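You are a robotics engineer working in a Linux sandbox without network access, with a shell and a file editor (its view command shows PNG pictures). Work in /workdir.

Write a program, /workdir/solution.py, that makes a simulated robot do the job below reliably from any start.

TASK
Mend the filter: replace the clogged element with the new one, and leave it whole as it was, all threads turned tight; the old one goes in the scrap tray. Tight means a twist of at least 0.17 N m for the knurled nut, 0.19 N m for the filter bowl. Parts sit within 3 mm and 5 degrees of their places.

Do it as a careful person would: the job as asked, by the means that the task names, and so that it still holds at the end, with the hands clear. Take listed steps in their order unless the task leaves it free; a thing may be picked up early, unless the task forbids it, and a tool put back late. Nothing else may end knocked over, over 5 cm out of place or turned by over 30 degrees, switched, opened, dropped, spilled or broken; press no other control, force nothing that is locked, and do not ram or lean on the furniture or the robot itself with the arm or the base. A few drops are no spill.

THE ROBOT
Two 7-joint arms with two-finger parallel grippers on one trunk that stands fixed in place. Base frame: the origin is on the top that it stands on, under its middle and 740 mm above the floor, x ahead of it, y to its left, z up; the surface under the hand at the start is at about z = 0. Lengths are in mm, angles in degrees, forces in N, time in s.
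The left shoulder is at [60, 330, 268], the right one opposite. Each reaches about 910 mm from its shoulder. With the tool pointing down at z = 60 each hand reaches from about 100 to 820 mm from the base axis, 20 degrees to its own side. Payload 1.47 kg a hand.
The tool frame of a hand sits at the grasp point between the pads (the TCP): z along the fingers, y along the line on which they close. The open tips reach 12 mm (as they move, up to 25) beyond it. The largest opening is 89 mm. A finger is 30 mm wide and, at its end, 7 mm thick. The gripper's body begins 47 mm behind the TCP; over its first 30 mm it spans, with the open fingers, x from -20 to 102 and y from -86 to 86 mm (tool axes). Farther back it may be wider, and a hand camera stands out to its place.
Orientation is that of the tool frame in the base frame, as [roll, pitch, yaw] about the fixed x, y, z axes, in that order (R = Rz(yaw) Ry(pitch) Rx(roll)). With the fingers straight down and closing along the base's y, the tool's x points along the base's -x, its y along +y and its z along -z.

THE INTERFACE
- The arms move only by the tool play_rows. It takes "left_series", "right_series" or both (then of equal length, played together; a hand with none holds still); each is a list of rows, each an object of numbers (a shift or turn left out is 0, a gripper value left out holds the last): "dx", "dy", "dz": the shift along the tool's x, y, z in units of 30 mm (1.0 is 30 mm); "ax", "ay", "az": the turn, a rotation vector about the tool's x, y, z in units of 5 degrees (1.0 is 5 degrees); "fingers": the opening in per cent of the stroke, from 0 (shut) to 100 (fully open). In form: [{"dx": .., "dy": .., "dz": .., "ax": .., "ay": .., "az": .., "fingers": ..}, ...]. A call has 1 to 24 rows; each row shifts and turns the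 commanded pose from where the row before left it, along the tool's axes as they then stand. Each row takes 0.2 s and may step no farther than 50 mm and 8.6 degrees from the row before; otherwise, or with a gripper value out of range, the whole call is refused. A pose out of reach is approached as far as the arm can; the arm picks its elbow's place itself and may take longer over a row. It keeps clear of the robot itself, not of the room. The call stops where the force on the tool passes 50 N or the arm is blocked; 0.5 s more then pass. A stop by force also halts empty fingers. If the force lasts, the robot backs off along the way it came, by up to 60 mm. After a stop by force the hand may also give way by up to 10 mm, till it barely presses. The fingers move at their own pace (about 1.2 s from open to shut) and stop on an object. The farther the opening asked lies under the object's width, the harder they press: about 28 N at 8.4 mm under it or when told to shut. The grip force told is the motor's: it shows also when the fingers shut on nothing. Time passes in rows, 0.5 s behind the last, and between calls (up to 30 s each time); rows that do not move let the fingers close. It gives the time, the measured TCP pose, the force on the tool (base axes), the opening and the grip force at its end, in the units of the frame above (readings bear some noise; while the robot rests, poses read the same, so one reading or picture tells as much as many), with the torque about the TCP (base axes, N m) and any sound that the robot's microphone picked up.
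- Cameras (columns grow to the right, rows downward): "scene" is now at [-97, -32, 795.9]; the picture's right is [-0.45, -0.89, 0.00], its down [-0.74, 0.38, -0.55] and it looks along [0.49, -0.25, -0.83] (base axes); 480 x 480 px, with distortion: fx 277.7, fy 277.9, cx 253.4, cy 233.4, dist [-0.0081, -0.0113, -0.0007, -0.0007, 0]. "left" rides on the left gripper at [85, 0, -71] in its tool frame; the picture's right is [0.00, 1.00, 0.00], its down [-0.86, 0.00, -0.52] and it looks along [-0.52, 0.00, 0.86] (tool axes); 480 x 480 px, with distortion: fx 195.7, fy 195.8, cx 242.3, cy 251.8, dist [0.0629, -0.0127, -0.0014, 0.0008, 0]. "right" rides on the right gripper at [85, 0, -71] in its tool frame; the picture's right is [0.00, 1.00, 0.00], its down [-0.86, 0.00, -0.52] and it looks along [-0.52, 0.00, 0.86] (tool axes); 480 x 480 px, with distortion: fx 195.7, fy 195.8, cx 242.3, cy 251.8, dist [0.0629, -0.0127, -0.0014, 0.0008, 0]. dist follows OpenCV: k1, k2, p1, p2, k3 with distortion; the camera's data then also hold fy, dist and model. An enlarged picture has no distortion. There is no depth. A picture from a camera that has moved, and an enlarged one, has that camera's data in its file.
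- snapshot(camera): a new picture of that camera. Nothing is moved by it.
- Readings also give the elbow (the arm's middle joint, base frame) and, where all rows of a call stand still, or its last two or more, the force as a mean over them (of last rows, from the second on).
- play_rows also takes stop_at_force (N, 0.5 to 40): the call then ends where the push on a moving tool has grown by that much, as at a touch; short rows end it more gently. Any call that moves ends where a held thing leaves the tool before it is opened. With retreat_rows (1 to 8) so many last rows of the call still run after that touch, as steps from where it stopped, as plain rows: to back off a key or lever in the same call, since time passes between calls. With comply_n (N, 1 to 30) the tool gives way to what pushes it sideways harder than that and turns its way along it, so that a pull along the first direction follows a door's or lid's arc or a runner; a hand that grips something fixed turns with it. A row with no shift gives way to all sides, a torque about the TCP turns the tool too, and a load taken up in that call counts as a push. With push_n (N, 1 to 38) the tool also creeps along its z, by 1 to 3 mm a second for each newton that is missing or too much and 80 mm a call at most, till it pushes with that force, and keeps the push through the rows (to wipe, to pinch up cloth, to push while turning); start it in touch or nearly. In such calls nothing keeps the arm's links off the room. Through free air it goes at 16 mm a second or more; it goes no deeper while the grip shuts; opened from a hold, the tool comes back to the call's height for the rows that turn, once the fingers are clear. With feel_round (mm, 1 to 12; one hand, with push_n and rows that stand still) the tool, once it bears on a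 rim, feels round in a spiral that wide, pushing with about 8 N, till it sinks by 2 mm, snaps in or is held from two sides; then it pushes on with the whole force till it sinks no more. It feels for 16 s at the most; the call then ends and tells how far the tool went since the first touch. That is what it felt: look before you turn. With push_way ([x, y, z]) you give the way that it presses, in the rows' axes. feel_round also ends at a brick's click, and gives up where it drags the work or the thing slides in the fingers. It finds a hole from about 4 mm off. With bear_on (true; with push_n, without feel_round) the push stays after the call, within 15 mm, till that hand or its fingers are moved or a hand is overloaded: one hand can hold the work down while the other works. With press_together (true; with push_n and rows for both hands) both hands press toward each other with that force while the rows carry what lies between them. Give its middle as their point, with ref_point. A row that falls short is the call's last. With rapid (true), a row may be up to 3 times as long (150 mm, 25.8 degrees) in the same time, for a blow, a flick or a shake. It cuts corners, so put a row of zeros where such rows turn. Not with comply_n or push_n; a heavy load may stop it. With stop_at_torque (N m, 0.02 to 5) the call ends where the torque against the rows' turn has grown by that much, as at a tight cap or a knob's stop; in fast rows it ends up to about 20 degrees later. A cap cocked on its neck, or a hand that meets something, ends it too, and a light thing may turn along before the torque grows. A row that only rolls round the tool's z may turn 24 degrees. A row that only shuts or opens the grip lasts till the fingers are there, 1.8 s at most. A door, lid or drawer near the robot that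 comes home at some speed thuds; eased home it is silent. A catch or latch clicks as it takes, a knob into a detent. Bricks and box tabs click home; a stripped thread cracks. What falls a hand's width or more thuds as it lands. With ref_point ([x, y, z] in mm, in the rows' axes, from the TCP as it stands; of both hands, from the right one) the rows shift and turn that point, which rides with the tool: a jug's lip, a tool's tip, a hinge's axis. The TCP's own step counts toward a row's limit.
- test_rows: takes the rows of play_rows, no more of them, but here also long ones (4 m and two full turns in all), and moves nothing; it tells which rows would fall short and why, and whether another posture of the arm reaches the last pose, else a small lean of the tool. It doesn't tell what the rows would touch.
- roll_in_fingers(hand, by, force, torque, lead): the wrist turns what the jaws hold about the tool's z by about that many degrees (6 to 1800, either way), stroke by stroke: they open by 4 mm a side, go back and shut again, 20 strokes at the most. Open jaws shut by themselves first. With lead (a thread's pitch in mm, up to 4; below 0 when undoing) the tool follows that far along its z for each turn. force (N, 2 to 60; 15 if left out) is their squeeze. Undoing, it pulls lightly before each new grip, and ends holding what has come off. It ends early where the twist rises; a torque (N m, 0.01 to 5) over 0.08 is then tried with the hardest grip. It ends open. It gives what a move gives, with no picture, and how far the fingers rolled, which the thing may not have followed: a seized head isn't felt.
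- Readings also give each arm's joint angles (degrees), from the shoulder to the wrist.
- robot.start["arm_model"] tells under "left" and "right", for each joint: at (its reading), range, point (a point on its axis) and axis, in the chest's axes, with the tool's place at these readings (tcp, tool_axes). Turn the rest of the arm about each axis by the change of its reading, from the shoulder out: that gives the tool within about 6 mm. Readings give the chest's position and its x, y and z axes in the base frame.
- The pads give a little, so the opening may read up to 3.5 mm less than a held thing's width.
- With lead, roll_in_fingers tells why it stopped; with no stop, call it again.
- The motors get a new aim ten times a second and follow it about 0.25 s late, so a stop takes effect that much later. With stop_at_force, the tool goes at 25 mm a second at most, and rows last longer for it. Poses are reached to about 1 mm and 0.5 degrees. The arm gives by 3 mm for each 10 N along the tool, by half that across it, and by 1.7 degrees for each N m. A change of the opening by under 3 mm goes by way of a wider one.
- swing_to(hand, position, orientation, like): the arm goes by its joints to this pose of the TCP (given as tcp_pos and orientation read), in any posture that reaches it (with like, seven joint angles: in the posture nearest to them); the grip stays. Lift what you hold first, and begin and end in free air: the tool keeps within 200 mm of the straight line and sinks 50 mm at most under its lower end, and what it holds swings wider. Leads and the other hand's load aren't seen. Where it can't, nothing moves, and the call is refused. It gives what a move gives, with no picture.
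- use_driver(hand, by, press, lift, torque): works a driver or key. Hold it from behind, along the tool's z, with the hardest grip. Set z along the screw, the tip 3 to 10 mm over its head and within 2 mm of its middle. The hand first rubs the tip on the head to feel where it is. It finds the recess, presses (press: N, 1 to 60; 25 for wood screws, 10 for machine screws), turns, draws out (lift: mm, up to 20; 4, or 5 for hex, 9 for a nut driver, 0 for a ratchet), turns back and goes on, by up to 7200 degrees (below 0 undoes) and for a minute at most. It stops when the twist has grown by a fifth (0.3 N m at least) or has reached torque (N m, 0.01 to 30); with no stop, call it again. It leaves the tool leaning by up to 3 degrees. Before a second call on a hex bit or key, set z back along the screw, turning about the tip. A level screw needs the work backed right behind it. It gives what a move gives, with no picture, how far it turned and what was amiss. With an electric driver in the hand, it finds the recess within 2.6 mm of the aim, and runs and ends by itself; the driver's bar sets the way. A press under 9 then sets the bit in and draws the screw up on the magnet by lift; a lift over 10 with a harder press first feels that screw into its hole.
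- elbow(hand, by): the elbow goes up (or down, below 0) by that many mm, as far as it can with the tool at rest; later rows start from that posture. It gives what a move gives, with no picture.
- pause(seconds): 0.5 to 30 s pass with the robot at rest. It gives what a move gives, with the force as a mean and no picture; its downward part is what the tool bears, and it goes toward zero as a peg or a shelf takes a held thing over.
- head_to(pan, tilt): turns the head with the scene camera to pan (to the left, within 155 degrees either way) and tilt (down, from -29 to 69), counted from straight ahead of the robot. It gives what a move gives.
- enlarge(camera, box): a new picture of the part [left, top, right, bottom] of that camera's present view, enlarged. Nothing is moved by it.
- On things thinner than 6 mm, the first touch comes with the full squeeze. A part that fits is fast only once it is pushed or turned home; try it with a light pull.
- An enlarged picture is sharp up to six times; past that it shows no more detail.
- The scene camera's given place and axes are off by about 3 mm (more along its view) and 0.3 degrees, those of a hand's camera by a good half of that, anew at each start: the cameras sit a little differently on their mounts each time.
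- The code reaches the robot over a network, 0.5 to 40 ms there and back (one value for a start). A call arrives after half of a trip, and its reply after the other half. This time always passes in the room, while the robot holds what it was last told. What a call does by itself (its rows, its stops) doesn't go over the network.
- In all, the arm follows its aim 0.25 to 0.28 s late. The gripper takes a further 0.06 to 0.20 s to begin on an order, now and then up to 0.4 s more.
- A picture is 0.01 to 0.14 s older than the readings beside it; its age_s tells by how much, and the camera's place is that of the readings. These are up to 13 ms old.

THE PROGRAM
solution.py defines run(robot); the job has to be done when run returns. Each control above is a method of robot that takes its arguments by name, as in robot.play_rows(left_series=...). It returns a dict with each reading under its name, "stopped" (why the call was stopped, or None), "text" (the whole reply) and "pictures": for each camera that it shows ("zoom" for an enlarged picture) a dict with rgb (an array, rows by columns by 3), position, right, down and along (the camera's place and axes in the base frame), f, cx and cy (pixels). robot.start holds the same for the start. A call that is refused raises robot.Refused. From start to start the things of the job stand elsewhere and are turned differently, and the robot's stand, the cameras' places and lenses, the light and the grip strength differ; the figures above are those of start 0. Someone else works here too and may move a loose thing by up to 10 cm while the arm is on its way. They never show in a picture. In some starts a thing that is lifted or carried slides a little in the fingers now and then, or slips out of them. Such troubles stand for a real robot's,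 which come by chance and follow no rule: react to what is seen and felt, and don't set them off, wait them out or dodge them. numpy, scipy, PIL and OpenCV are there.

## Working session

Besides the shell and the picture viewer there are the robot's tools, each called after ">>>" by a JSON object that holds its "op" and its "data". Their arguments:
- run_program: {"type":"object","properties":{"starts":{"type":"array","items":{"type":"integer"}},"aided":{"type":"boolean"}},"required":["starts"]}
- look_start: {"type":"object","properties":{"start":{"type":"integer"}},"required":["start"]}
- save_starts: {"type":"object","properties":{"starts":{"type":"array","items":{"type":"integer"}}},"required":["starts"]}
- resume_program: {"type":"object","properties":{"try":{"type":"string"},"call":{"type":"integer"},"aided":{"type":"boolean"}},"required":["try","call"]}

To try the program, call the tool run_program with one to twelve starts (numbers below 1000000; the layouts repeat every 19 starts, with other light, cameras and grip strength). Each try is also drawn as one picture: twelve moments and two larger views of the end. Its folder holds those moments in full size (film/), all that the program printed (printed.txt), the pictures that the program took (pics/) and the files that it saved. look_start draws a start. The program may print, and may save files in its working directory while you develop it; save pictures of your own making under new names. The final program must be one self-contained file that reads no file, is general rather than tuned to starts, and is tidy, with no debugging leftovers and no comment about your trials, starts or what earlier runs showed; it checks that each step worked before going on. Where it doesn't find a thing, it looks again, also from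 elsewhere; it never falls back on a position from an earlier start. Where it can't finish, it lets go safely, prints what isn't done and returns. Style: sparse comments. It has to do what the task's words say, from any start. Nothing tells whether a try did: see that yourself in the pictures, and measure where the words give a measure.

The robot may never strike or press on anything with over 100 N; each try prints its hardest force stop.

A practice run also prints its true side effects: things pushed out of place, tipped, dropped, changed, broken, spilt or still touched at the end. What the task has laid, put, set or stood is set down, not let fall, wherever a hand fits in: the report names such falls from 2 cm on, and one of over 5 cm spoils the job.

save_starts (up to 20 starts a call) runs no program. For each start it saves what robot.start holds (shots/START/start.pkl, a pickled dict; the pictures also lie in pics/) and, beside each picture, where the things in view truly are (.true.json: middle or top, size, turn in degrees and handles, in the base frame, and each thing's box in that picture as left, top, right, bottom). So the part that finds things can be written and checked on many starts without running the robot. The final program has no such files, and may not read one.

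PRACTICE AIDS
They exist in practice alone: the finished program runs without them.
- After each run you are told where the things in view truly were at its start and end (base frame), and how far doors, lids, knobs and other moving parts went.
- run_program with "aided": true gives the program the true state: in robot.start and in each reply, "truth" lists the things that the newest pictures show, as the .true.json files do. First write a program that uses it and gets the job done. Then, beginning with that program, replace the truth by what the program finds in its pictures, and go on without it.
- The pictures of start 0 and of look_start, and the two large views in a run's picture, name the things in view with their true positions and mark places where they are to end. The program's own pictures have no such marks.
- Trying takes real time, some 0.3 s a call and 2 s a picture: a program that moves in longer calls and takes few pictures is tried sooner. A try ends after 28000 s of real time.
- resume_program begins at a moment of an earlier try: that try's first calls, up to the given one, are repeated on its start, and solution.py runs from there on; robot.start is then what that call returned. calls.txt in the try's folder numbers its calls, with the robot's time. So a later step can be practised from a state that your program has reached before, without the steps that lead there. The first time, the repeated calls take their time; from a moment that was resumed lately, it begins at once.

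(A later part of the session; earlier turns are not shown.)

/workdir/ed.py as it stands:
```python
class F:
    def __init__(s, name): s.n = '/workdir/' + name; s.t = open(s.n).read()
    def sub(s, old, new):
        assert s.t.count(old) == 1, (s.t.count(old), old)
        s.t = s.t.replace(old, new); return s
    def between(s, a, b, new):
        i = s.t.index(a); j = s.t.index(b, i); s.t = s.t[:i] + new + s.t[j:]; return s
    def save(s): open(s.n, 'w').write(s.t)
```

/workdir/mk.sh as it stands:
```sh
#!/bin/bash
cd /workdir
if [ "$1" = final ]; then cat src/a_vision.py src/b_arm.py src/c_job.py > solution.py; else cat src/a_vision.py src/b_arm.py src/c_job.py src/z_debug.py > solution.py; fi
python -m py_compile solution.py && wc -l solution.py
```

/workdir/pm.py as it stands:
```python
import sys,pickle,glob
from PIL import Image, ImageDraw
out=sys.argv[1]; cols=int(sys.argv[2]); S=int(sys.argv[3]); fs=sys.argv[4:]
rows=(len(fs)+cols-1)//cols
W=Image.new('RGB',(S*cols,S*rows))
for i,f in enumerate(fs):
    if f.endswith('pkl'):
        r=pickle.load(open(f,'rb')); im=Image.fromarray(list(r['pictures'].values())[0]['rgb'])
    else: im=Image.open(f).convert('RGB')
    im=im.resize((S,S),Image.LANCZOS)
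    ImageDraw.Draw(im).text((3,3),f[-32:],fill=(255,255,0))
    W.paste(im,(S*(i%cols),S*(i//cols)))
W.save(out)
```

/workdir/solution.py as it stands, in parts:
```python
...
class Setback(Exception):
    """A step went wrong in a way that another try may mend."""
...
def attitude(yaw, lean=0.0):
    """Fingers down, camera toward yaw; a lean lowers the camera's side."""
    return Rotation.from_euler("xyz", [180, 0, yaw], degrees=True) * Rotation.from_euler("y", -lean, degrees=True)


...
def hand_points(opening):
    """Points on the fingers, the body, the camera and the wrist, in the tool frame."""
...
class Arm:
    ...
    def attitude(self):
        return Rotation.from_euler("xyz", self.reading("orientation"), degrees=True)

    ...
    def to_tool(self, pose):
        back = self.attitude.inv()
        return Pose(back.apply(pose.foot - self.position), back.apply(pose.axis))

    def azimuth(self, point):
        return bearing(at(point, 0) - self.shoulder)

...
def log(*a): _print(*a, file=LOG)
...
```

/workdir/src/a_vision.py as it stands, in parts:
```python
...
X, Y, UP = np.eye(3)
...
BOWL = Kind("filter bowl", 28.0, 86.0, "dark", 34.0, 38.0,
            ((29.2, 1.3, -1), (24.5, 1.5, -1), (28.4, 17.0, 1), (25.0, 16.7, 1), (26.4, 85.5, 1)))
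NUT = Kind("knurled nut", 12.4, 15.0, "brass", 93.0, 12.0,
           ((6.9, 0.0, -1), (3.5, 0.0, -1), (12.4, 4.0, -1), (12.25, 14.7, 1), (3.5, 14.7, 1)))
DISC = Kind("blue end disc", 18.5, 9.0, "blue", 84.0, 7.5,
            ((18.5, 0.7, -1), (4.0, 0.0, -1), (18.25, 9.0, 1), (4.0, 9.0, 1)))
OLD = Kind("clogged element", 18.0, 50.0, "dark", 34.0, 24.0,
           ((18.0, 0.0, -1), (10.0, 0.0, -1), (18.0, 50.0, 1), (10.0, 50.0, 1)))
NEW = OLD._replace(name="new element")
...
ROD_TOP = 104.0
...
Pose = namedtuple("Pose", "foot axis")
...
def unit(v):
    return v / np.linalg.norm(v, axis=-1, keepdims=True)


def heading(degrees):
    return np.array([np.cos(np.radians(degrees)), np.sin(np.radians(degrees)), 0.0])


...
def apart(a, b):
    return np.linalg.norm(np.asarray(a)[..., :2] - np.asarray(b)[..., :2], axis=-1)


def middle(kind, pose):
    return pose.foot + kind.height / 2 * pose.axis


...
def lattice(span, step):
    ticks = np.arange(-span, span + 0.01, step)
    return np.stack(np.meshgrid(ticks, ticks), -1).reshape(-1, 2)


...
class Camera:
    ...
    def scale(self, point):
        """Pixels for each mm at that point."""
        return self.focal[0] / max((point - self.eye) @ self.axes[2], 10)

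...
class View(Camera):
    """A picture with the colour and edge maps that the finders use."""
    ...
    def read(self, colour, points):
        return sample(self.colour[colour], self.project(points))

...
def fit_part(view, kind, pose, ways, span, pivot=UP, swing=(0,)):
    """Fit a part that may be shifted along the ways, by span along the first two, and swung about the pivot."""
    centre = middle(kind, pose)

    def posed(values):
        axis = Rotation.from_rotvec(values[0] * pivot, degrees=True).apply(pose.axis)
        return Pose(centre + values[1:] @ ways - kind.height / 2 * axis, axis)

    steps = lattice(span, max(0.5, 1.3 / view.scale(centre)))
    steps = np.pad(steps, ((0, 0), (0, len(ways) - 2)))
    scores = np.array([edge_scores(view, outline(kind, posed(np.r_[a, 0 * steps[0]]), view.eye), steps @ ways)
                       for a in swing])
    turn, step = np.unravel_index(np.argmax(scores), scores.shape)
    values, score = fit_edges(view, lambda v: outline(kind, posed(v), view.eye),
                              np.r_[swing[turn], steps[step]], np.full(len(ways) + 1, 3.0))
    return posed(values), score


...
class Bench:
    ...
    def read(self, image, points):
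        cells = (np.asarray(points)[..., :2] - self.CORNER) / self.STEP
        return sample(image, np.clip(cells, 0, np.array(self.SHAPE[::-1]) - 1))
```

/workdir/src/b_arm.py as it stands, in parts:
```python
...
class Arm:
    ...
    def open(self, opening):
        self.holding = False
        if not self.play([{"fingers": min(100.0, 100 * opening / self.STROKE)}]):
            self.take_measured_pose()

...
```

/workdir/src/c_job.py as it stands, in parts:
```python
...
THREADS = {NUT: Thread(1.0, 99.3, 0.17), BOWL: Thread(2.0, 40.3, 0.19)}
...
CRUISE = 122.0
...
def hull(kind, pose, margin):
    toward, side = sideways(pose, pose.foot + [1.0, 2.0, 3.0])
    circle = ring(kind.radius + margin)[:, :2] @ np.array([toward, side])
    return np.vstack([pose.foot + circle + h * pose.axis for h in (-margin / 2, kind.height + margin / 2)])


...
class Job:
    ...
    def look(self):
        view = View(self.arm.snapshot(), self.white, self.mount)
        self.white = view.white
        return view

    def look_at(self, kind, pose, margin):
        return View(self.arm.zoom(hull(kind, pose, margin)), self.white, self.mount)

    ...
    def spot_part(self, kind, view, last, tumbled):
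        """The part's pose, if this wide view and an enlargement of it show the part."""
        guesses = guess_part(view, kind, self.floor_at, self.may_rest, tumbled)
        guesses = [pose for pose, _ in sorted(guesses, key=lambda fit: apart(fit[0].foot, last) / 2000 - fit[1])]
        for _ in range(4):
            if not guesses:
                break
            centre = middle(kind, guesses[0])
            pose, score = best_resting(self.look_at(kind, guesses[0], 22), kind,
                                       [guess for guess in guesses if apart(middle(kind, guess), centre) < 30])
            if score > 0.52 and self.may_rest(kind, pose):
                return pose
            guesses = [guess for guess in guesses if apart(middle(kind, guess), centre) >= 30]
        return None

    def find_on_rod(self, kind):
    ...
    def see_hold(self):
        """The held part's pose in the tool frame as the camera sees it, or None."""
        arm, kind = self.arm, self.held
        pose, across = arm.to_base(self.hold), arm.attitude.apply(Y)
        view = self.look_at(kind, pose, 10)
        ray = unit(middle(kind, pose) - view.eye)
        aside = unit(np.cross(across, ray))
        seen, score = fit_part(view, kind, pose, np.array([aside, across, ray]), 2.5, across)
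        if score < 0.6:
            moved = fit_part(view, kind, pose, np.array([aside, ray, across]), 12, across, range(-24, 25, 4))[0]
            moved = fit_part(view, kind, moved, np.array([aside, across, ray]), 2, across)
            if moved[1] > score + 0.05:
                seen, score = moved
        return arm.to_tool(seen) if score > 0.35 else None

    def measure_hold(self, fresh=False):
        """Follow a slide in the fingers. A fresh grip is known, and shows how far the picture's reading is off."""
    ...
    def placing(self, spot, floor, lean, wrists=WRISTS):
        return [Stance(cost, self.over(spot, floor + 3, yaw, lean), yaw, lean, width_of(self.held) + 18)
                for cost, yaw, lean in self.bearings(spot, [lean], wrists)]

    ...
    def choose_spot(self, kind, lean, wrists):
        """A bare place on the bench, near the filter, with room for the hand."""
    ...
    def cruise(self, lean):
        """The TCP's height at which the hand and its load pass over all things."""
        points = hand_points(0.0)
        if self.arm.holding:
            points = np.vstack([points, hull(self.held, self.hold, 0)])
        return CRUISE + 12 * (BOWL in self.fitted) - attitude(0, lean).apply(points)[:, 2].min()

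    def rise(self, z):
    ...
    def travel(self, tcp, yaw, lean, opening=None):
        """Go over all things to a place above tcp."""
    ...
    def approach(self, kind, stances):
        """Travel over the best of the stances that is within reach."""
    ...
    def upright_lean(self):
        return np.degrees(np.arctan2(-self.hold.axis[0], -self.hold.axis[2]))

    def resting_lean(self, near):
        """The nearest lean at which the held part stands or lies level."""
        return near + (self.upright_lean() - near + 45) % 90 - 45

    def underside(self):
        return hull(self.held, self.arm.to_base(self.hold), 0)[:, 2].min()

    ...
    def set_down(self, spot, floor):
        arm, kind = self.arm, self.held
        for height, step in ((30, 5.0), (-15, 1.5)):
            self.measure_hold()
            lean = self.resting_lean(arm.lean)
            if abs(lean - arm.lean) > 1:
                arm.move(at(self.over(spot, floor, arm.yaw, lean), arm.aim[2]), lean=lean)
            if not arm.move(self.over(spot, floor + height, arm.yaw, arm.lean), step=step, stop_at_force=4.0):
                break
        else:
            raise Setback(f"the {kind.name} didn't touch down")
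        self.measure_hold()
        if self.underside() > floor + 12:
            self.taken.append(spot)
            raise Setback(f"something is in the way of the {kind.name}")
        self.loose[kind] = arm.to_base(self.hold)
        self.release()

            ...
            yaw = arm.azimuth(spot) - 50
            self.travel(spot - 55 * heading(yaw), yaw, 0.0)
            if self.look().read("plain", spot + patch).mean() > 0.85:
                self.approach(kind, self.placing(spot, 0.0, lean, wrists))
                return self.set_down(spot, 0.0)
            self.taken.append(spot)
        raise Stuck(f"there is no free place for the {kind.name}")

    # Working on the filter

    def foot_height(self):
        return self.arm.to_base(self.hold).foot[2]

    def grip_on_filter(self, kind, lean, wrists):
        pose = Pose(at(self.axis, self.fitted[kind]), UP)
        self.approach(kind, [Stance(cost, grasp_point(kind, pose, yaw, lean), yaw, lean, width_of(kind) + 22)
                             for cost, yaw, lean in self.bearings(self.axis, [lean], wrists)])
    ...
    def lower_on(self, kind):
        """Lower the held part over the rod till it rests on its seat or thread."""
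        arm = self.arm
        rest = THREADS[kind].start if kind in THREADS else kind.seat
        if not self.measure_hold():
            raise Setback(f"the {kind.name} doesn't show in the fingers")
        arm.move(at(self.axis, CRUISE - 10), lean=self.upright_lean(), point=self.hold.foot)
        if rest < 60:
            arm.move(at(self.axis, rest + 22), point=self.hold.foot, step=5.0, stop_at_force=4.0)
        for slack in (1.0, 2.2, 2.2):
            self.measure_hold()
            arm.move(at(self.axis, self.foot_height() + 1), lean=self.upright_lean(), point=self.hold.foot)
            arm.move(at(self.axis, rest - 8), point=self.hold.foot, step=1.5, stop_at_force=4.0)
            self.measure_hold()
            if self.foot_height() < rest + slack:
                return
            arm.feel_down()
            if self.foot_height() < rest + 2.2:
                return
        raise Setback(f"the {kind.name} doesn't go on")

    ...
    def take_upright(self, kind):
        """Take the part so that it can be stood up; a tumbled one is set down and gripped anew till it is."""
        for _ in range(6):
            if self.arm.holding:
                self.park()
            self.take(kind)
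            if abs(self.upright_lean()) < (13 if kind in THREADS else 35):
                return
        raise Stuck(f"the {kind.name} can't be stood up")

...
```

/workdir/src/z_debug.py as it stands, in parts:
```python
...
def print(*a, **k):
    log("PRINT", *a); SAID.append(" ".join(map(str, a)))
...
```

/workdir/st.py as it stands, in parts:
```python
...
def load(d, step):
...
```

```bash
cd /workdir; grep -H PRINT runs/038_*/log.txt | grep -v mended | cut -c1-170; cat lg.py | head -20; awk '/STEP \(.fit., .filter bowl/{p=1} p' runs/038_start208/log.txt | cut -c1-190 | sed 's/ #.*//' | head -70
```

```text
runs/038_start193/log.txt:PRINT Trying again: the part slipped out of the fingers.
runs/038_start199/log.txt:PRINT Trying again: the filter bowl isn't where it was.
runs/038_start207/log.txt:PRINT Trying again: the blue end disc isn't where it was.
runs/038_start208/log.txt:PRINT Trying again: the filter bowl doesn't show in the fingers.
runs/038_start208/log.txt:PRINT Stopped: there is no free place for the filter bowl. Not done: fit the filter bowl.
runs/038_start208/log.txt:PRINT The hand may not be clear: there is no free place for the filter bowl.
import sys,re
d,a,b=sys.argv[1],int(sys.argv[2]),int(sys.argv[3]); keep=sys.argv[4].split(',') if len(sys.argv)>4 else []
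n=0
for l in open(f'runs/{d}/log.txt'):
    m=re.match(r'(\d+) ',l)
    if m: n=int(m.group(1))
    if not a<=n<=b or 'choose_stance' in l or 'in reach' in l or l.startswith('>> choose_spot'): continue
    l=l.rstrip().split(" # ")[0]
    if m and ('snapshot' in l or 'enlarge' in l):
        l=l.split('[')[0]+' '.join(x for x in re.findall(r"\('.*?\)",l) if any(k in x for k in keep))
    l=l.replace('play_ ','').replace('stopped in ','').replace(' (right hand)','').replace('the commanded pose is now the measured one','').replace("the commanded pose now lies on the row's line",'')
    l=re.sub(r'/ -?1[78]\d\.\d ','/ ',l); l=re.sub(r'\| $','',l)
    print(l[:175])
== STEP ('fit', 'filter bowl') at call 410
>> locate filter bowl
411 swing 628.3 0 268.9 -56.7 210.2 / 180.0 0.1 82.7 F 0.9 0.5 -0.1 Tz 0.02 o 88.7 0.1 J1 4.6 el -305.9 | 
412 swing 629.8 0 279.7 51.2 250.6 / -179.8 0.0 130.0 F 0.4 0.8 -0.8 Tz -0.05 o 88.7 0.0 J1 -13.9 el -267.0 | 
413 snapshot [('new e', [235.0, -156.0, 59.0], 0), ('blue ', [235.0, -155.0, 88.0], 0), ('knurl', [235.0, -155.0, 100.0], 0), ('filte', [234.0, 76.0, 43.0], 0), ('clogg', [230.0, -344.0, 29.
414 enlarge [('new e', [235.0, -156.0, 59.0], 0), ('blue ', [235.0, -155.0, 88.0], 0), ('knurl', [235.0, -155.0, 100.0], 0), ('filte', [234.0, 76.0, 43.0], 0), ('clogg', [230.0, -344.0, 29.0
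   fit filter bowl [233.1  75.9  43. ] [  0.   0. 100.] 0.77
>> pick_up filter bowl
>> approach filter bowl
415 play_ 633.7 1 279.8 50.7 250.1 / -179.8 0.0 129.8 F 0.4 0.8 -0.3 Tz -0.03 o 78.3 0.2 J1 -13.8 el -267.0 | 
416 swing 635.9 0 233.1 75.8 145.9 / -179.9 0.3 56.9 F 0.3 0.0 -0.2 Tz 0.0 o 78.3 0.0 J1 -28.2 el -220.1 | 
417 test_rows every row is in reach
   stance w 10 lean 0 cost 2 open 78.0
418 play_ 637.1 3 233.4 75.7 132.3 / -179.9 0.3 57.0 F 0.0 -0.2 -0.8 Tz 0.0 o 78.3 0.0 J1 -30.7 el -214.3 | 
419 enlarge [('new e', [235.0, -156.0, 59.0], 0), ('blue ', [235.0, -155.0, 88.0], 0), ('knurl', [235.0, -155.0, 100.0], 0), ('filte', [234.0, 76.0, 43.0], 0), ('clogg', [230.0, -344.0, 29.0
   fit filter bowl [233.8  76.9  43. ] [  0.   0. 100.] 0.59
420 play_ 638.1 1 234.1 76.9 132.2 / -179.8 0.3 57.0 F -0.4 -0.6 -0.6 Tz 0.03 o 78.3 0.0 J1 -31.2 el -211.2 | 
>> grip filter bowl
421 play_ 641.3 13 234.2 77.1 70.3 / -179.9 0.3 57.0 F 0.5 0.6 1.0 Tz -0.01 o 78.3 0.1 J1 -42.8 el -178.2 | 
422 play_ 643.1 1 234.0 76.7 70.5 / -179.8 0.0 57.0 F -0.2 -0.5 0.4 Tz 0.02 o 55.9 26.9 J1 -42.4 el -180.9 | 
   hold [ 0.1 -0.  70.5] -0.0
>> measure_hold
423 enlarge [('new e', [235.0, -156.0, 59.0], 0), ('blue ', [235.0, -155.0, 88.0], 0), ('knurl', [235.0, -155.0, 100.0], 0), ('filte', [234.0, 76.0, 43.0], 0), ('clogg', [230.0, -344.0, 29.0
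   fit filter bowl [233.   76.1  40.5] [  1.   1. 100.] 0.74
   hold [ 0.1 -0.  70.5] -0.0 mid [234.   76.8  43. ] True
>> put_on filter bowl
>> approach filter bowl
424 play_ 644.7 2 233.9 76.5 90.4 / -179.8 0.1 57.0 F 0.4 0.5 -1.3 Tz 0.01 o 55.9 27.2 J1 -38.8 el -194.4 | 
425 swing 645.7 0 233.7 76.7 141.4 / -179.8 0.1 57.0 F -0.2 1.3 -0.8 Tz -0.01 o 54.4 24.2 J1 -29.2 el -225.2 | 
426 swing 646.8 0 233.9 77.0 192.5 / -179.9 0.0 57.0 F -0.8 -0.3 -1.1 Tz -0.01 o 54.0 16.4 J1 -20.9 el -242.1 | 
427 swing 648.5 0 252.9 -44.6 192.2 / -179.9 0.1 94.5 F 0.9 0.6 -0.7 Tz 0.0 o 54.0 24.2 J1 7.6 el -308.6 | 
428 swing 650.3 0 234.6 -153.6 194.5 / 179.3 -0.7 132.2 F -1.6 5.7 2.8 Tz -0.02 o 54.0 24.4 J1 8.5 el -332.9 | 
429 test_rows every row is in reach
   stance w -87 lean 0 cost 95 open 74.0
>> lower_on filter bowl
>> measure_hold
430 enlarge [('new e', [235.0, -156.0, 59.0], 0), ('blue ', [235.0, -155.0, 88.0], 0), ('knurl', [235.0, -155.0, 100.0], 0), ('filte', [225.0, -142.0, 152.0], 35), ('clogg', [230.0, -344.0, 
   fit filter bowl [ 235.3 -151.3  164.8] [  0.  -2. 100.] 0.09
   fit filter bowl [ 235.5 -153.9  182.3] [ 28. -32.  91.] 0.21
   fit filter bowl [ 234.  -155.2  182.2] [ 28. -32.  91.] 0.27
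   hold [ 0.1 -0.  70.5] -0.0 mid [ 234.6 -153.   167. ] False
PRINT Trying again: the filter bowl doesn't show in the fingers.
== STEP ('fit', 'filter bowl') at call 430
>> park
>> choose_spot filter bowl
   choose_spot -> [234.4  74.6   0. ]
431 swing 657.2 0 229.5 -50.0 192.3 / -180.0 0.1 74.4 F 0.1 -0.3 -0.1 Tz -0.01 o 54.0 24.8 J1 5.0 el -306.8 | 
432 swing 659.5 0 181.4 58.6 192.9 / -179.9 0.0 16.9 F -1.0 0.5 -0.8 Tz 0.01 o 54.0 24.6 J1 5.0 el -291.4 | 
433 snapshot [('new e', [235.0, -156.0, 59.0], 0), ('blue ', [235.0, -155.0, 88.0], 0), ('knurl', [235.0, -155.0, 100.0], 0), ('filte', [195.0, 63.0, 150.0], 34), ('clogg', [230.0, -344.0, 2
>> choose_spot filter bowl
   choose_spot -> [304.4  64.6   0. ]
434 swing 663.5 0 249.9 57.2 192.7 / -180.0 0.1 8.4 F 0.1 0.5 -1.5 Tz 0.01 o 54.0 24.8 J1 -23.8 el -218.1 | 
435 snapshot [('new e', [235.0, -156.0, 59.0], 0), ('blue ', [235.0, -155.0, 88.0], 0), ('knurl', [235.0, -155.0, 100.0], 0), ('filte', [264.0, 59.0, 150.0], 34), ('clogg', [230.0, -344.0, 2
>> choose_spot filter bowl
   choose_spot -> [164.4  64.6   0. ]
436 swing 670.6 0 179.2 54.4 192.0 / 179.8 0.1 16.7 F -0.4 -0.4 -0.6 Tz -0.03 o 54.0 24.6 J1 5.3 el -290.8 | 
437 swing 672.9 0 114.7 41.1 192.2 / 179.9 -0.1 25.1 F -0.4 0.5 -1.1 Tz -0.01 o 54.0 25.0 J1 74.6 el -357.3 | 
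438 snapshot [('new e', [235.0, -156.0, 59.0], 0), ('blue ', [235.0, -155.0, 88.0], 0), ('knurl', [235.0, -155.0, 100.0], 0), ('filte', [128.0, 47.0, 149.0], 34), ('clogg', [230.0, -344.0, 2
>> choose_spot filter bowl
   choose_spot -> [364.4  24.6   0. ]
439 swing 677.7 0 209.9 46.0 192.7 / -179.8 0.0 12.6 F 0.3 -0.5 -0.9 Tz -0.01 o 54.0 24.3 J1 -8.1 el -263.9 | 
440 swing 679.1 0 309.3 25.3 192.0 / -179.8 0.2 -0.7 F -0.3 0.4 -1.3 Tz 0.01 o 54.0 24.9 J1 -32.7 el -209.7 | 
441 snapshot [('new e', [235.0, -156.0, 59.0], 0), ('blue ', [235.0, -155.0, 88.0], 0), ('knurl', [235.0, -155.0, 100.0], 0), ('filte', [323.0, 25.0, 149.0], 34), ('clogg', [230.0, -344.0, 2
PRINT Stopped: there is no free place for the filter bowl. Not done: fit the filter bowl.
== STEP ('g', None) at call 441
>> park
>> choose_spot filter bowl
   choose_spot -> [184.4 124.6   0. ]
442 swing 686.4 0 225.6 73.3 192.9 / 180.0 -0.2 12.2 F -0.1 0.6 -1.4 Tz -0.01 o 54.0 24.6 J1 -17.6 el -243.1 | 
443 swing 687.9 0 133.7 101.6 192.4 / -179.8 0.3 24.5 F 0.3 -0.4 -1.2 Tz -0.04 o 54.0 24.8 J1 17.3 el -289.5 | 
```

```bash
cd /workdir && d=runs/038_start208; python pm.py /tmp/m.png 3 400 $d/p0423.pkl $d/p0430.pkl $d/p0433.pkl; python - <<'E'
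import pickle
for n in (423,430,433,441):
    r=pickle.load(open(f'/workdir/runs/038_start208/p{n:04d}.pkl','rb'))
    print([t for t in r['truth'] if t['name']=='filter bowl'])
E
grep -n "^42[3-9]" $d/calls.txt | cut -c1-260
```

```text
[{'name': 'filter bowl', 'centre': [234.0, 76.0, 43.0], 'size': [58.0, 58.0, 86.0], 'yaw': -101.0, 'tilt': 0, 'foot_top_z': [0.0, 86.0]}]
[{'name': 'filter bowl', 'centre': [225.0, -142.0, 152.0], 'size': [58.0, 58.0, 86.0], 'yaw': -29.0, 'tilt': 35, 'foot_top_z': [96.0, 208.0]}]
[{'name': 'filter bowl', 'centre': [195.0, 63.0, 150.0], 'size': [58.0, 58.0, 86.0], 'yaw': -145.0, 'tilt': 34, 'foot_top_z': [94.0, 206.0]}]
[{'name': 'filter bowl', 'centre': [323.0, 25.0, 149.0], 'size': [58.0, 58.0, 86.0], 'yaw': -163.0, 'tilt': 34, 'foot_top_z': [93.0, 205.0]}]
423:423 643.2 s enlarge
424:424 644.7 s play_rows
425:425 645.7 s swing_to
426:426 646.8 s swing_to
427:427 648.5 s swing_to
428:428 650.3 s swing_to
429:429 650.3 s test_rows
```

View /tmp/m.png

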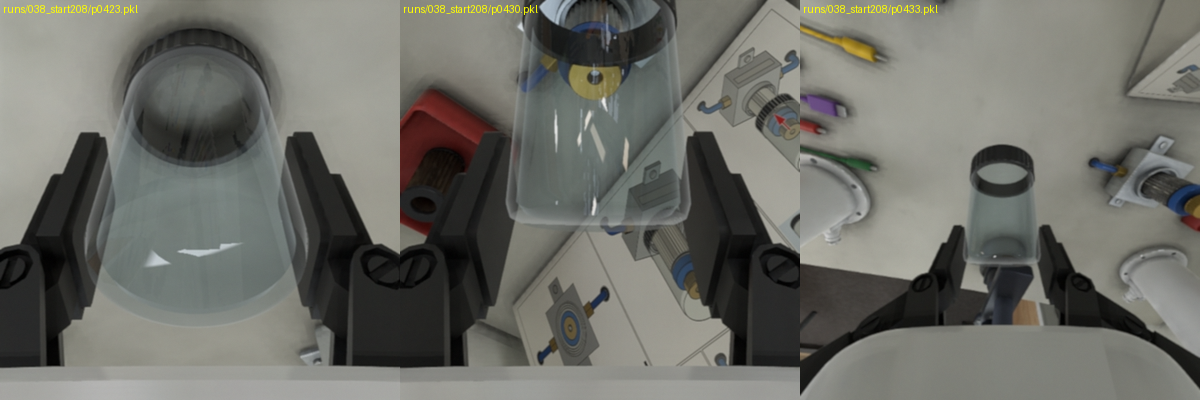

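```bash
cd /workdir && cat > e5.py <<'E'
from ed import F
a=F('src/a_vision.py')
a.sub('''    steps = lattice(span, max(0.5, 1.3 / view.scale(centre)))
    steps = np.pad''','''    steps = lattice(span, max(0.5, 1.3 / view.scale(centre), span / 24))
    steps = np.pad''')
a.save()
c=F('src/c_job.py')
c.between('''        if score < 0.6:
            moved =''','''        return arm.to_tool(seen) if''','''        if score < 0.6:
            slid, span = Pose(pose.foot - kind.bite / 3 * UP, pose.axis), 9 + 0.4 * kind.bite
            view = self.look_at(kind, slid, span + 5)
            moved = fit_part(view, kind, slid, np.array([aside, ray, across]), span, across, range(-40, 41, 4))[0]
            moved, better = fit_part(view, kind, moved, np.array([aside, across, ray]), 2, across)
            if better > score + 0.05 + 0.005 * np.linalg.norm(moved.foot - seen.foot):
                seen, score = moved, better
''')
c.sub('''        """The TCP's height at which the hand and its load pass over all things."""
        points = hand_points(0.0)
        if self.arm.holding:
            points = np.vstack([points, hull(self.held, self.hold, 0)])
        return CRUISE + 12 * (BOWL in self.fitted) - attitude(0, lean).apply(points)[:, 2].min()
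''','''        """The TCP's height at which the hand and its load pass over all things, even if the load slides."""
        turn = attitude(0, lean)
        lowest = turn.apply(hand_points(0.0))[:, 2].min()
        if self.arm.holding:
            lowest = min(lowest, turn.apply(hull(self.held, self.hold, 0))[:, 2].min() - max(self.held.bite - 12, 0))
        return CRUISE + 12 * (BOWL in self.fitted) - lowest
''')
c.sub('''        self.measure_hold()
        if self.underside() > floor + 12:''','''        if self.measure_hold() and self.underside() > floor + 12:''')
c.between('''        for _ in range(4):
            spot = self.choose_spot''','''    # Working on the filter''','''        for _ in range(4):
            spot = self.choose_spot(kind, lean, wrists)
            yaw = arm.azimuth(spot) - 50
            self.travel(spot - (35 + 2 * kind.radius) * heading(yaw), yaw, 0.0)
            if self.look().read("plain", spot + patch).mean() > 0.85:
                break
            self.taken.append(spot)
        self.approach(kind, self.placing(spot, 0.0, lean, wrists))
        self.set_down(spot, 0.0)

''')
c.sub('''    def resting_lean(self, near):''','''    def holds_upright(self):
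        """Whether the hand can lean far enough to fit the held part."""
        return -13 < self.upright_lean() < (13 if self.held in THREADS else 35)

    def resting_lean(self, near):''')
c.sub('''        if not self.measure_hold():
            raise Setback(f"the {kind.name} doesn't show in the fingers")
''','''        if not self.measure_hold() or not self.holds_upright():
            raise Setback(f"the {kind.name} has shifted in the fingers")
''')
c.sub('''            if abs(self.upright_lean()) < (13 if kind in THREADS else 35):
''','''            if self.holds_upright():
''')
c.save()
E
python e5.py && ./mk.sh final && cat > hw.py <<'E'
import sys,re,pickle,time,numpy as np
from solution import *
KINDS = {k.name: k for k in (BOWL, NUT, DISC, OLD, NEW)}
tot=low=0
for d in sys.argv[1:]:
    L=open(d+'/log.txt').read().split('\n')
    mount=np.array(re.search(r'mount \[(.*?)\]','\n'.join(L)).group(1).split(),float)
    white=View(list(pickle.load(open(sorted(__import__('glob').glob(d+'/p0*.pkl'))[0],'rb'))['pictures'].values())[0]).white
    for i,l in enumerate(L):
        if l!='>> measure_hold' or 'enlarge' not in L[i+1]: continue
        n=int(L[i+1].split()[0]); m=re.match(r'   fit (.*?) \[(.*?)\] \[(.*?)\] (\S+)',L[i+2]); kind=KINDS[m[1]]
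        c=np.array(m[2].split(),float); ax=unit(np.array(m[3].split(),float)); s=float(m[4]); tot+=1
        if s>=0.6: continue
        low+=1
        r=pickle.load(open(f'{d}/p{n:04d}.pkl','rb')); view=View(r['pictures']['zoom'],white,mount)
        pose=Pose(c-kind.height/2*ax,ax); ray=unit(c-view.eye)
        y=[x for x in L[:i] if ' / ' in x][-1].split(' / ')[1].split()[:3]; across=Rotation.from_euler('xyz',np.array(y,float),degrees=True).apply(Y); aside=unit(np.cross(across,ray))
        t=time.time()
        slid, span = Pose(pose.foot - kind.bite / 3 * UP, pose.axis), 9 + 0.4 * kind.bite
        moved = fit_part(view, kind, slid, np.array([aside, ray, across]), span, across, range(-40, 41, 4))[0]
        moved, b = fit_part(view, kind, moved, np.array([aside, across, ray]), 2, across)
        tr=[(x['centre'],x['tilt']) for x in r['truth'] if x['name']==kind.name]
        print(d[-8:],n,kind.name[:8],c.round(),s,'->',middle(kind,moved).round(),round(np.degrees(np.arccos(moved.axis[2]))),round(b,2),'TAKEN'*int(b>s+0.05+0.005*np.linalg.norm(moved.foot-pose.foot)),tr,'%.1fs'%(time.time()-t))
print(tot,low)
E
python hw.py runs/038_*
```

```text
1288 solution.py
start190 71 filter b [ 334. -204.   87.] 0.54 -> [ 334. -204.   87.] 1 0.54  [([334.0, -205.0, 88.0], 0)] 2.2s
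start190 436 filter b [ 334. -206.  104.] 0.57 -> [ 334. -206.  104.] 1 0.56  [([334.0, -206.0, 105.0], 0)] 1.9s
start190 439 filter b [ 334. -205.   82.] 0.54 -> [ 334. -205.   82.] 1 0.53  [([335.0, -205.0, 83.0], 0)] 2.0s
start191 69 filter b [ 286. -155.   87.] 0.45 -> [ 286. -155.   87.] 1 0.45  [([285.0, -155.0, 89.0], 0)] 2.2s
start191 269 new elem [ 286. -156.   58.] 0.53 -> [ 277. -161.   57.] 13 0.72 TAKEN [([285.0, -156.0, 59.0], 0)] 1.6s
start191 435 filter b [ 286. -155.  104.] 0.59 -> [ 286. -155.  104.] 1 0.57  [([285.0, -155.0, 105.0], 0)] 2.2s
start191 438 filter b [ 286. -155.   82.] 0.51 -> [ 286. -155.   82.] 1 0.49  [([285.0, -155.0, 83.0], 0)] 2.0s
start192 70 filter b [ 284. -153.   88.] 0.47 -> [ 284. -153.   88.] 1 0.47  [([285.0, -154.0, 88.0], 0)] 2.1s
start192 436 filter b [ 285. -154.  105.] 0.5 -> [ 285. -154.  104.] 1 0.52  [([285.0, -155.0, 105.0], 0)] 1.9s
start192 439 filter b [ 284. -154.   83.] 0.49 -> [ 284. -154.   83.] 1 0.47  [([285.0, -155.0, 83.0], 0)] 2.0s
start193 69 filter b [ 334. -206.   87.] 0.49 -> [ 334. -206.   87.] 1 0.43  [([335.0, -206.0, 88.0], 0)] 2.2s
start193 447 filter b [ 334. -205.   83.] 0.51 -> [ 334. -205.   83.] 1 0.55  [([335.0, -205.0, 83.0], 0)] 2.1s
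start196 70 filter b [ 336. -205.   86.] 0.48 -> [ 336. -205.   86.] 0 0.48  [([335.0, -205.0, 88.0], 0)] 2.1s
start196 441 filter b [ 336. -206.  103.] 0.59 -> [ 336. -206.  103.] 1 0.59  [([335.0, -206.0, 106.0], 0)] 1.9s
start196 444 filter b [ 335. -204.   82.] 0.42 -> [ 335. -205.   81.] 0 0.52 TAKEN [([335.0, -205.0, 83.0], 0)] 2.0s
start197 69 filter b [ 284. -156.   86.] 0.5 -> [ 284. -156.   86.] 0 0.51  [([284.0, -156.0, 87.0], 0)] 2.2s
start197 268 new elem [ 283. -156.   57.] 0.59 -> [ 283. -156.   57.] 1 0.59  [([285.0, -155.0, 59.0], 0)] 1.6s
start197 434 filter b [ 284. -155.   82.] 0.55 -> [ 284. -155.   82.] 0 0.55  [([285.0, -155.0, 83.0], 0)] 2.2s
start199 69 filter b [ 334. -205.   88.] 0.48 -> [ 334. -205.   88.] 0 0.49  [([334.0, -205.0, 88.0], 0)] 2.0s
start199 445 filter b [ 334. -205.  105.] 0.58 -> [ 334. -205.  105.] 0 0.56  [([334.0, -205.0, 105.0], 0)] 2.4s
start199 448 filter b [ 335. -204.   83.] 0.51 -> [ 335. -205.   83.] 1 0.51  [([335.0, -205.0, 83.0], 0)] 2.0s
start201 67 filter b [ 287. -106.   88.] 0.51 -> [ 287. -106.   88.] 1 0.51  [([287.0, -106.0, 89.0], 0)] 1.9s
start201 435 filter b [ 286. -105.  105.] 0.59 -> [ 286. -104.  105.] 1 0.61  [([286.0, -105.0, 105.0], 0)] 1.7s
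start201 438 filter b [ 285. -105.   83.] 0.55 -> [ 285. -105.   83.] 1 0.54  [([285.0, -105.0, 83.0], 0)] 1.9s
start203 67 filter b [ 284. -154.   88.] 0.46 -> [ 284. -154.   88.] 0 0.46  [([284.0, -154.0, 88.0], 0)] 1.8s
start203 439 filter b [ 284. -153.  104.] 0.56 -> [ 284. -153.  104.] 1 0.57  [([285.0, -154.0, 105.0], 0)] 1.9s
start203 442 filter b [ 284. -154.   82.] 0.47 -> [ 284. -154.   82.] 1 0.44  [([285.0, -155.0, 83.0], 0)] 2.0s
start205 67 filter b [ 285. -156.   87.] 0.47 -> [ 285. -156.   87.] 1 0.48  [([285.0, -156.0, 88.0], 0)] 2.0s
start205 429 filter b [ 284. -156.  103.] 0.51 -> [ 284. -157.  103.] 1 0.5  [([284.0, -156.0, 105.0], 0)] 1.9s
start205 432 filter b [ 284. -155.   81.] 0.45 -> [ 284. -155.   81.] 1 0.44  [([285.0, -155.0, 83.0], 0)] 1.8s
start207 67 filter b [ 335. -204.   86.] 0.49 -> [ 335. -204.   86.] 0 0.46  [([335.0, -204.0, 87.0], 0)] 1.8s
start207 442 filter b [ 335. -204.  103.] 0.52 -> [ 335. -204.  103.] 2 0.54  [([335.0, -204.0, 104.0], 0)] 1.8s
start207 445 filter b [ 335. -206.   81.] 0.49 -> [ 335. -206.   81.] 1 0.5  [([335.0, -205.0, 83.0], 0)] 1.9s
start208 68 filter b [ 234. -156.   86.] 0.49 -> [ 234. -156.   86.] 0 0.5  [([235.0, -155.0, 88.0], 0)] 1.9s
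start208 76 filter b [233.  73. 165.] 0.27 -> [233.  74. 148.] 1 0.74 TAKEN [([234.0, 75.0, 151.0], 1)] 1.9s
start208 430 filter b [ 235. -151.  165.] 0.09 -> [ 231. -146.  146.] 41 0.4 TAKEN [([225.0, -142.0, 152.0], 35)] 1.9s
383 36
```

```bash
cd /workdir && python lg.py 038_start191 262 272 "new e" | cut -c1-150; python lg.py 038_start208 66 84 "filte" | cut -c1-150; python pm.py /tmp/m.png 3 400 runs/038_start191/p0266.pkl runs/038_start191/p0269.pkl runs/038_start208/p0076.pkl
```

```text
   stance w 0 lean 30 cost 73 open 54.0
>> lower_on new element
>> measure_hold
263 enlarge ('new e', [286.0, -155.0, 146.0], 0)
   fit new element [ 285.7 -155.9  145.6] [ -0.  -0. 100.] 0.85
   hold [18.6 -0.  46. ] 30.0 mid [ 286.1 -155.   146.2] True
264 369.2 1 291.0 -151.3 161.5 / 30.0 37.8 F -0.7 -0.1 -0.2 Tz 0.02 o 35.4 27.6 J1 -45.7 el -218.6 
265 372.1 12 291.0 -151.3 105.1 / 30.0 37.7 F 0.9 0.1 -0.5 Tz -0.03 o 35.4 28.1 J1 -58.6 el -204.8 
>> measure_hold
266 enlarge ('new e', [285.0, -156.0, 81.0], 0)
   fit new element [ 285.1 -156.2   80.7] [ -0.  -0. 100.] 0.78
   hold [18.6 -0.  46. ] 30.0 mid [ 285.6 -155.6   81. ] True
267 373.1 1 290.6 -151.3 106.3 / 30.0 37.7 F 0.3 -0.9 -0.1 Tz -0.02 o 35.4 27.8 J1 -58.3 el -204.8 
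268 377.3 21 290.5 -151.3 83.0 / 30.0 37.7 F 0.0 -0.8 0.5 Tz 0.02 o 35.4 28.3 J1 -64.3 el -193.3 | row 18: the force on the tool changed by as much as
>> measure_hold
269 enlarge ('new e', [285.0, -156.0, 59.0], 0)
   fit new element [ 286.2 -155.7   58.5] [ -1.  -0. 100.] 0.53
   fit new element [ 277.1 -161.2   57.2] [-18. -14.  97.] 0.7
   fit new element [ 277.1 -161.2   57.2] [-18. -14.  97.] 0.7
   hold [15.9 -0.  48.2] 42.8 mid [ 278.  -161.    57.7] True
270 379.7 1 291.2 -152.0 82.8 / 30.0 37.7 F 0.0 0.4 -0.1 Tz 0.03 o 53.8 0.0 J1 -64.6 el -193.3 
271 380.8 3 289.7 -151.7 119.2 / 29.9 37.8 F -0.7 0.9 0.0 Tz 0.01 o 53.8 0.0 J1 -53.9 el -213.7 
>> find_on_rod new element
272 381.8 2 291.1 -151.3 139.1 / 29.9 37.7 F 0.5 -0.5 -0.7 Tz 0.0 o 53.8 0.0 J1 -49.3 el -220.2 
66 93.8 9 235.3 -154.9 110.6 / -0.1 132.1 F 0.4 -1.5 2.6 Tz -0.01 o 56.1 26.8 J1 26.6 el -375.7 
67 94.9 3 234.3 -155.6 115.3 / -0.2 132.0 F 0.0 0.5 0.0 Tz -0.03 o 56.1 26.9 J1 26.7 el -378.1 
>> measure_hold
68 enlarge ('filte', [235.0, -155.0, 88.0], 0)
   fit filter bowl [ 233.7 -155.6   86.2] [ -0.   0. 100.] 0.49
   fit filter bowl [ 233.7 -155.6   86.1] [ -0.   0. 100.] 0.5
   fit filter bowl [ 233.7 -155.6   86.1] [ -0.   0. 100.] 0.5
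   hold [ 0.   0.  70.8] -0.1 mid [ 234.2 -155.5   87.5] True
69 98.5 7 234.0 -155.2 183.3 / -0.2 131.9 F -0.6 0.3 -0.8 Tz -0.01 o 55.4 26.1 J1 26.4 el -394.6 
>> park
   choose_spot -> [234.4  74.6   0. ]
70 100.4 2 234.3 -155.5 192.8 / -0.2 132.0 F 0.5 0.5 -0.9 Tz 0.0 o 55.4 25.5 J1 26.3 el -396.2 
71 swing 102.3 0 229.6 -50.3 193.0 / -0.2 74.5 F 0.4 -0.6 -1.1 Tz 0.03 o 55.4 26.6 J1 5.5 el -307.1 
72 swing 104.6 0 181.5 58.4 192.6 / 0.0 16.6 F 0.1 0.3 -1.4 Tz -0.01 o 55.4 25.6 J1 4.9 el -290.3 
73 snapshot ('filte', [181.0, 59.0, 151.0], 1)
>> approach filter bowl
74 swing 107.6 0 234.7 74.5 192.5 / -0.1 56.7 F 0.4 0.1 -1.0 Tz -0.04 o 55.4 25.6 J1 -20.7 el -239.0 
   stance w 10 lean 0 cost 1 open 74.0
>> set_down
>> measure_hold
76 enlarge ('filte', [234.0, 75.0, 151.0], 1)
   fit filter bowl [232.8  73.2 165.3] [ -1.  -1. 100.] 0.27
   fit filter bowl [233.   74.  147.9] [  0.   1. 100.] 0.75
   fit filter bowl [233.   74.3 148. ] [  1.   1. 100.] 0.75
   hold [-1.8  0.  86.1] -0.5 mid [234.   73.3 149.3] True
77 112.9 16 235.8 75.8 115.7 / 0.0 56.6 F -1.3 -0.2 0.4 Tz -0.03 o 55.4 26.5 J1 -34.5 el -210.7 
>> measure_hold
78 enlarge ('filte', [235.0, 76.0, 74.0], 1)
   fit filter bowl [234.3  76.   71.5] [  1.   1. 100.] 0.72
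   hold [-1.8  0.  86.1] -0.5 mid [235.1  74.6  72.5] True
79 118.1 24 235.1 76.1 85.4 / -0.1 56.6 F 0.1 -0.5 0.0 Tz -0.02 o 55.4 26.3 J1 -40.5 el -195.0 | row 23: the force on the tool changed by as much as w
>> measure_hold
80 enlarge ('filte', [235.0, 76.0, 43.0], 1)
   fit filter bowl [233.5  75.9  40.5] [  1.   1. 100.] 0.68
   hold [-1.8  0.  86.1] -0.5 mid [234.4  74.9  42.2] True
81 119.5 1 235.1 76.1 85.4 / 0.0 56.6 F -0.1 0.8 -0.6 Tz -0.04 o 73.9 0.2 J1 -40.5 el -195.0 
82 121.0 5 235.0 76.5 135.6 / -0.1 56.6 F 0.4 -0.1 -0.9 Tz 0.0 o 73.9 0.0 J1 -30.4 el -219.0 
== STEP ('lay_aside', 'knurled nut') at call 82
>> take_off knurled nut
>> unscrew knurled nut
>> approach knurled nut
83 122.1 2 235.4 76.2 146.0 / -0.1 56.6 F -0.7 -1.2 1.0 Tz 0.02 o 73.9 0.0 J1 -28.3 el -225.7 
84 123.5 1 235.5 76.1 145.9 / -0.1 56.6 F 0.9 -0.7 0.0 Tz 0.0 o 47.0 0.0 J1 -28.3 el -225.7 
```

View /tmp/m.png

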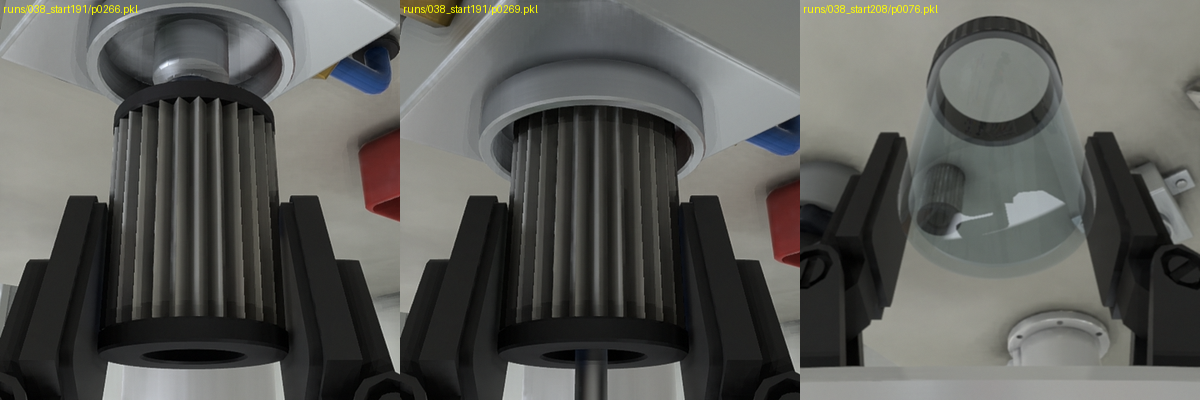

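```bash
cd /workdir && cat > e6.py <<'E'
from ed import F
c=F('src/c_job.py')
c.sub('''            moved = fit_part(view, kind, slid, np.array([aside, ray, across]), span, across, range(-40, 41, 4))[0]
''','''            on_rod = apart(pose.foot, self.axis) < 6 and pose.foot[2] < ROD_TOP
            ways, swing = ([UP, across], [0]) if on_rod else ([aside, ray, across], range(-40, 41, 4))
            moved = fit_part(view, kind, slid, np.array(ways), span, across, swing)[0]
''')
c.save()
E
python e6.py; cat > sv.py <<'E'
import sys,re,glob,numpy as np
runs=0
for d in sys.argv[1:]:
    try: L=open(d+'/log.txt').read().split('\n')
    except: continue
    if any(l.startswith('DROP') for l in L): continue
    runs+=1; n=0; prev=None; step=''; ev=[]; last=''; op=''
    for i,l in enumerate(L):
        m=re.match(r'(\d+) ',l)
        if m: n=int(m[1])
        if m and ' / ' in l: last=l
        if l.startswith('== STEP'): step=l[8:].split(' at')[0]
        if l.startswith('>> ') and 'measure' not in l: op=l.split()[1]
        if l.startswith('>> grip'): prev=None
        m=re.match(r'   hold \[(.*?)\] (\S+)',l)
        if m:
            h=np.r_[np.array(m[1].split(),float),float(m[2])]
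            if prev is not None and (np.linalg.norm(h[:3]-prev[:3])>3 or abs(h[3]-prev[3])>5): ev.append(f'{n} {step} {op} slide {np.round(h-prev)[[0,2,3]]}')
            prev=h
        if 'slipped' in l: ev.append(f'{n} {step} {op} SLIP '+' '.join(last.split()[1:2]+last.split()[4:7])+' '+re.search(r' o \S+ \S+',last)[0])
    for e in ev: print(d[5:],e)
print(runs)
E
python sv.py runs/01[3-9]_* runs/02[0-3]_* runs/038_* | cut -c1-150
```

```text
014_start0 179  set_down slide [-2.  2. -2.]
014_start0 220  lower_on slide [-4.  2.  0.]
014_start3 160  set_down slide [-3.  2. -1.]
014_start3 183  set_down SLIP play_ 405.4 -84.5 71.7  o 0.0 20.1
014_start3 202  set_down SLIP play_ 406.0 -86.9 79.5  o 7.8 1.0
014_start3 216  grip SLIP play_ 403.8 -121.5 144.5  o 0.0 11.9
014_start3 301  lower_on slide [ 3. -2.  3.]
015_start13 235  lower_on slide [-1. -4.  0.]
015_start13 349  lower_on slide [-0.  5.  1.]
015_start7 165  set_down slide [-2.  2. -0.]
020_start12 314  grip slide [ 2. -5. -0.]
020_start12 326  set_down slide [-2.  3. -2.]
023_start3 200 ('lay_aside', 'blue end disc') set_down slide [ 0. -3.  0.]
023_start3 281 ('fit', 'blue end disc') lower_on slide [ 0. -6.  2.]
023_start3 304 ('fit', 'blue end disc') set_down slide [-0. -3. -2.]
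023_start7 199 ('lay_aside', 'blue end disc') set_down SLIP play_ 411.8 -25.6 76.8  o 47.4 0.0
038_start191 269 ('fit', 'new element') lower_on slide [-3.  2. 13.]
038_start192 270 ('fit', 'new element') lower_on slide [-3.  2. -0.]
038_start193 199 ('lay_aside', 'blue end disc') grip SLIP play_ 334.2 -205.7 137.2  o 46.3 0.0
038_start196 260 ('fit', 'new element') grip slide [-3.  3.  1.]
038_start208 76 ('lay_aside', 'filter bowl') set_down slide [-2. 15. -0.]
53
```

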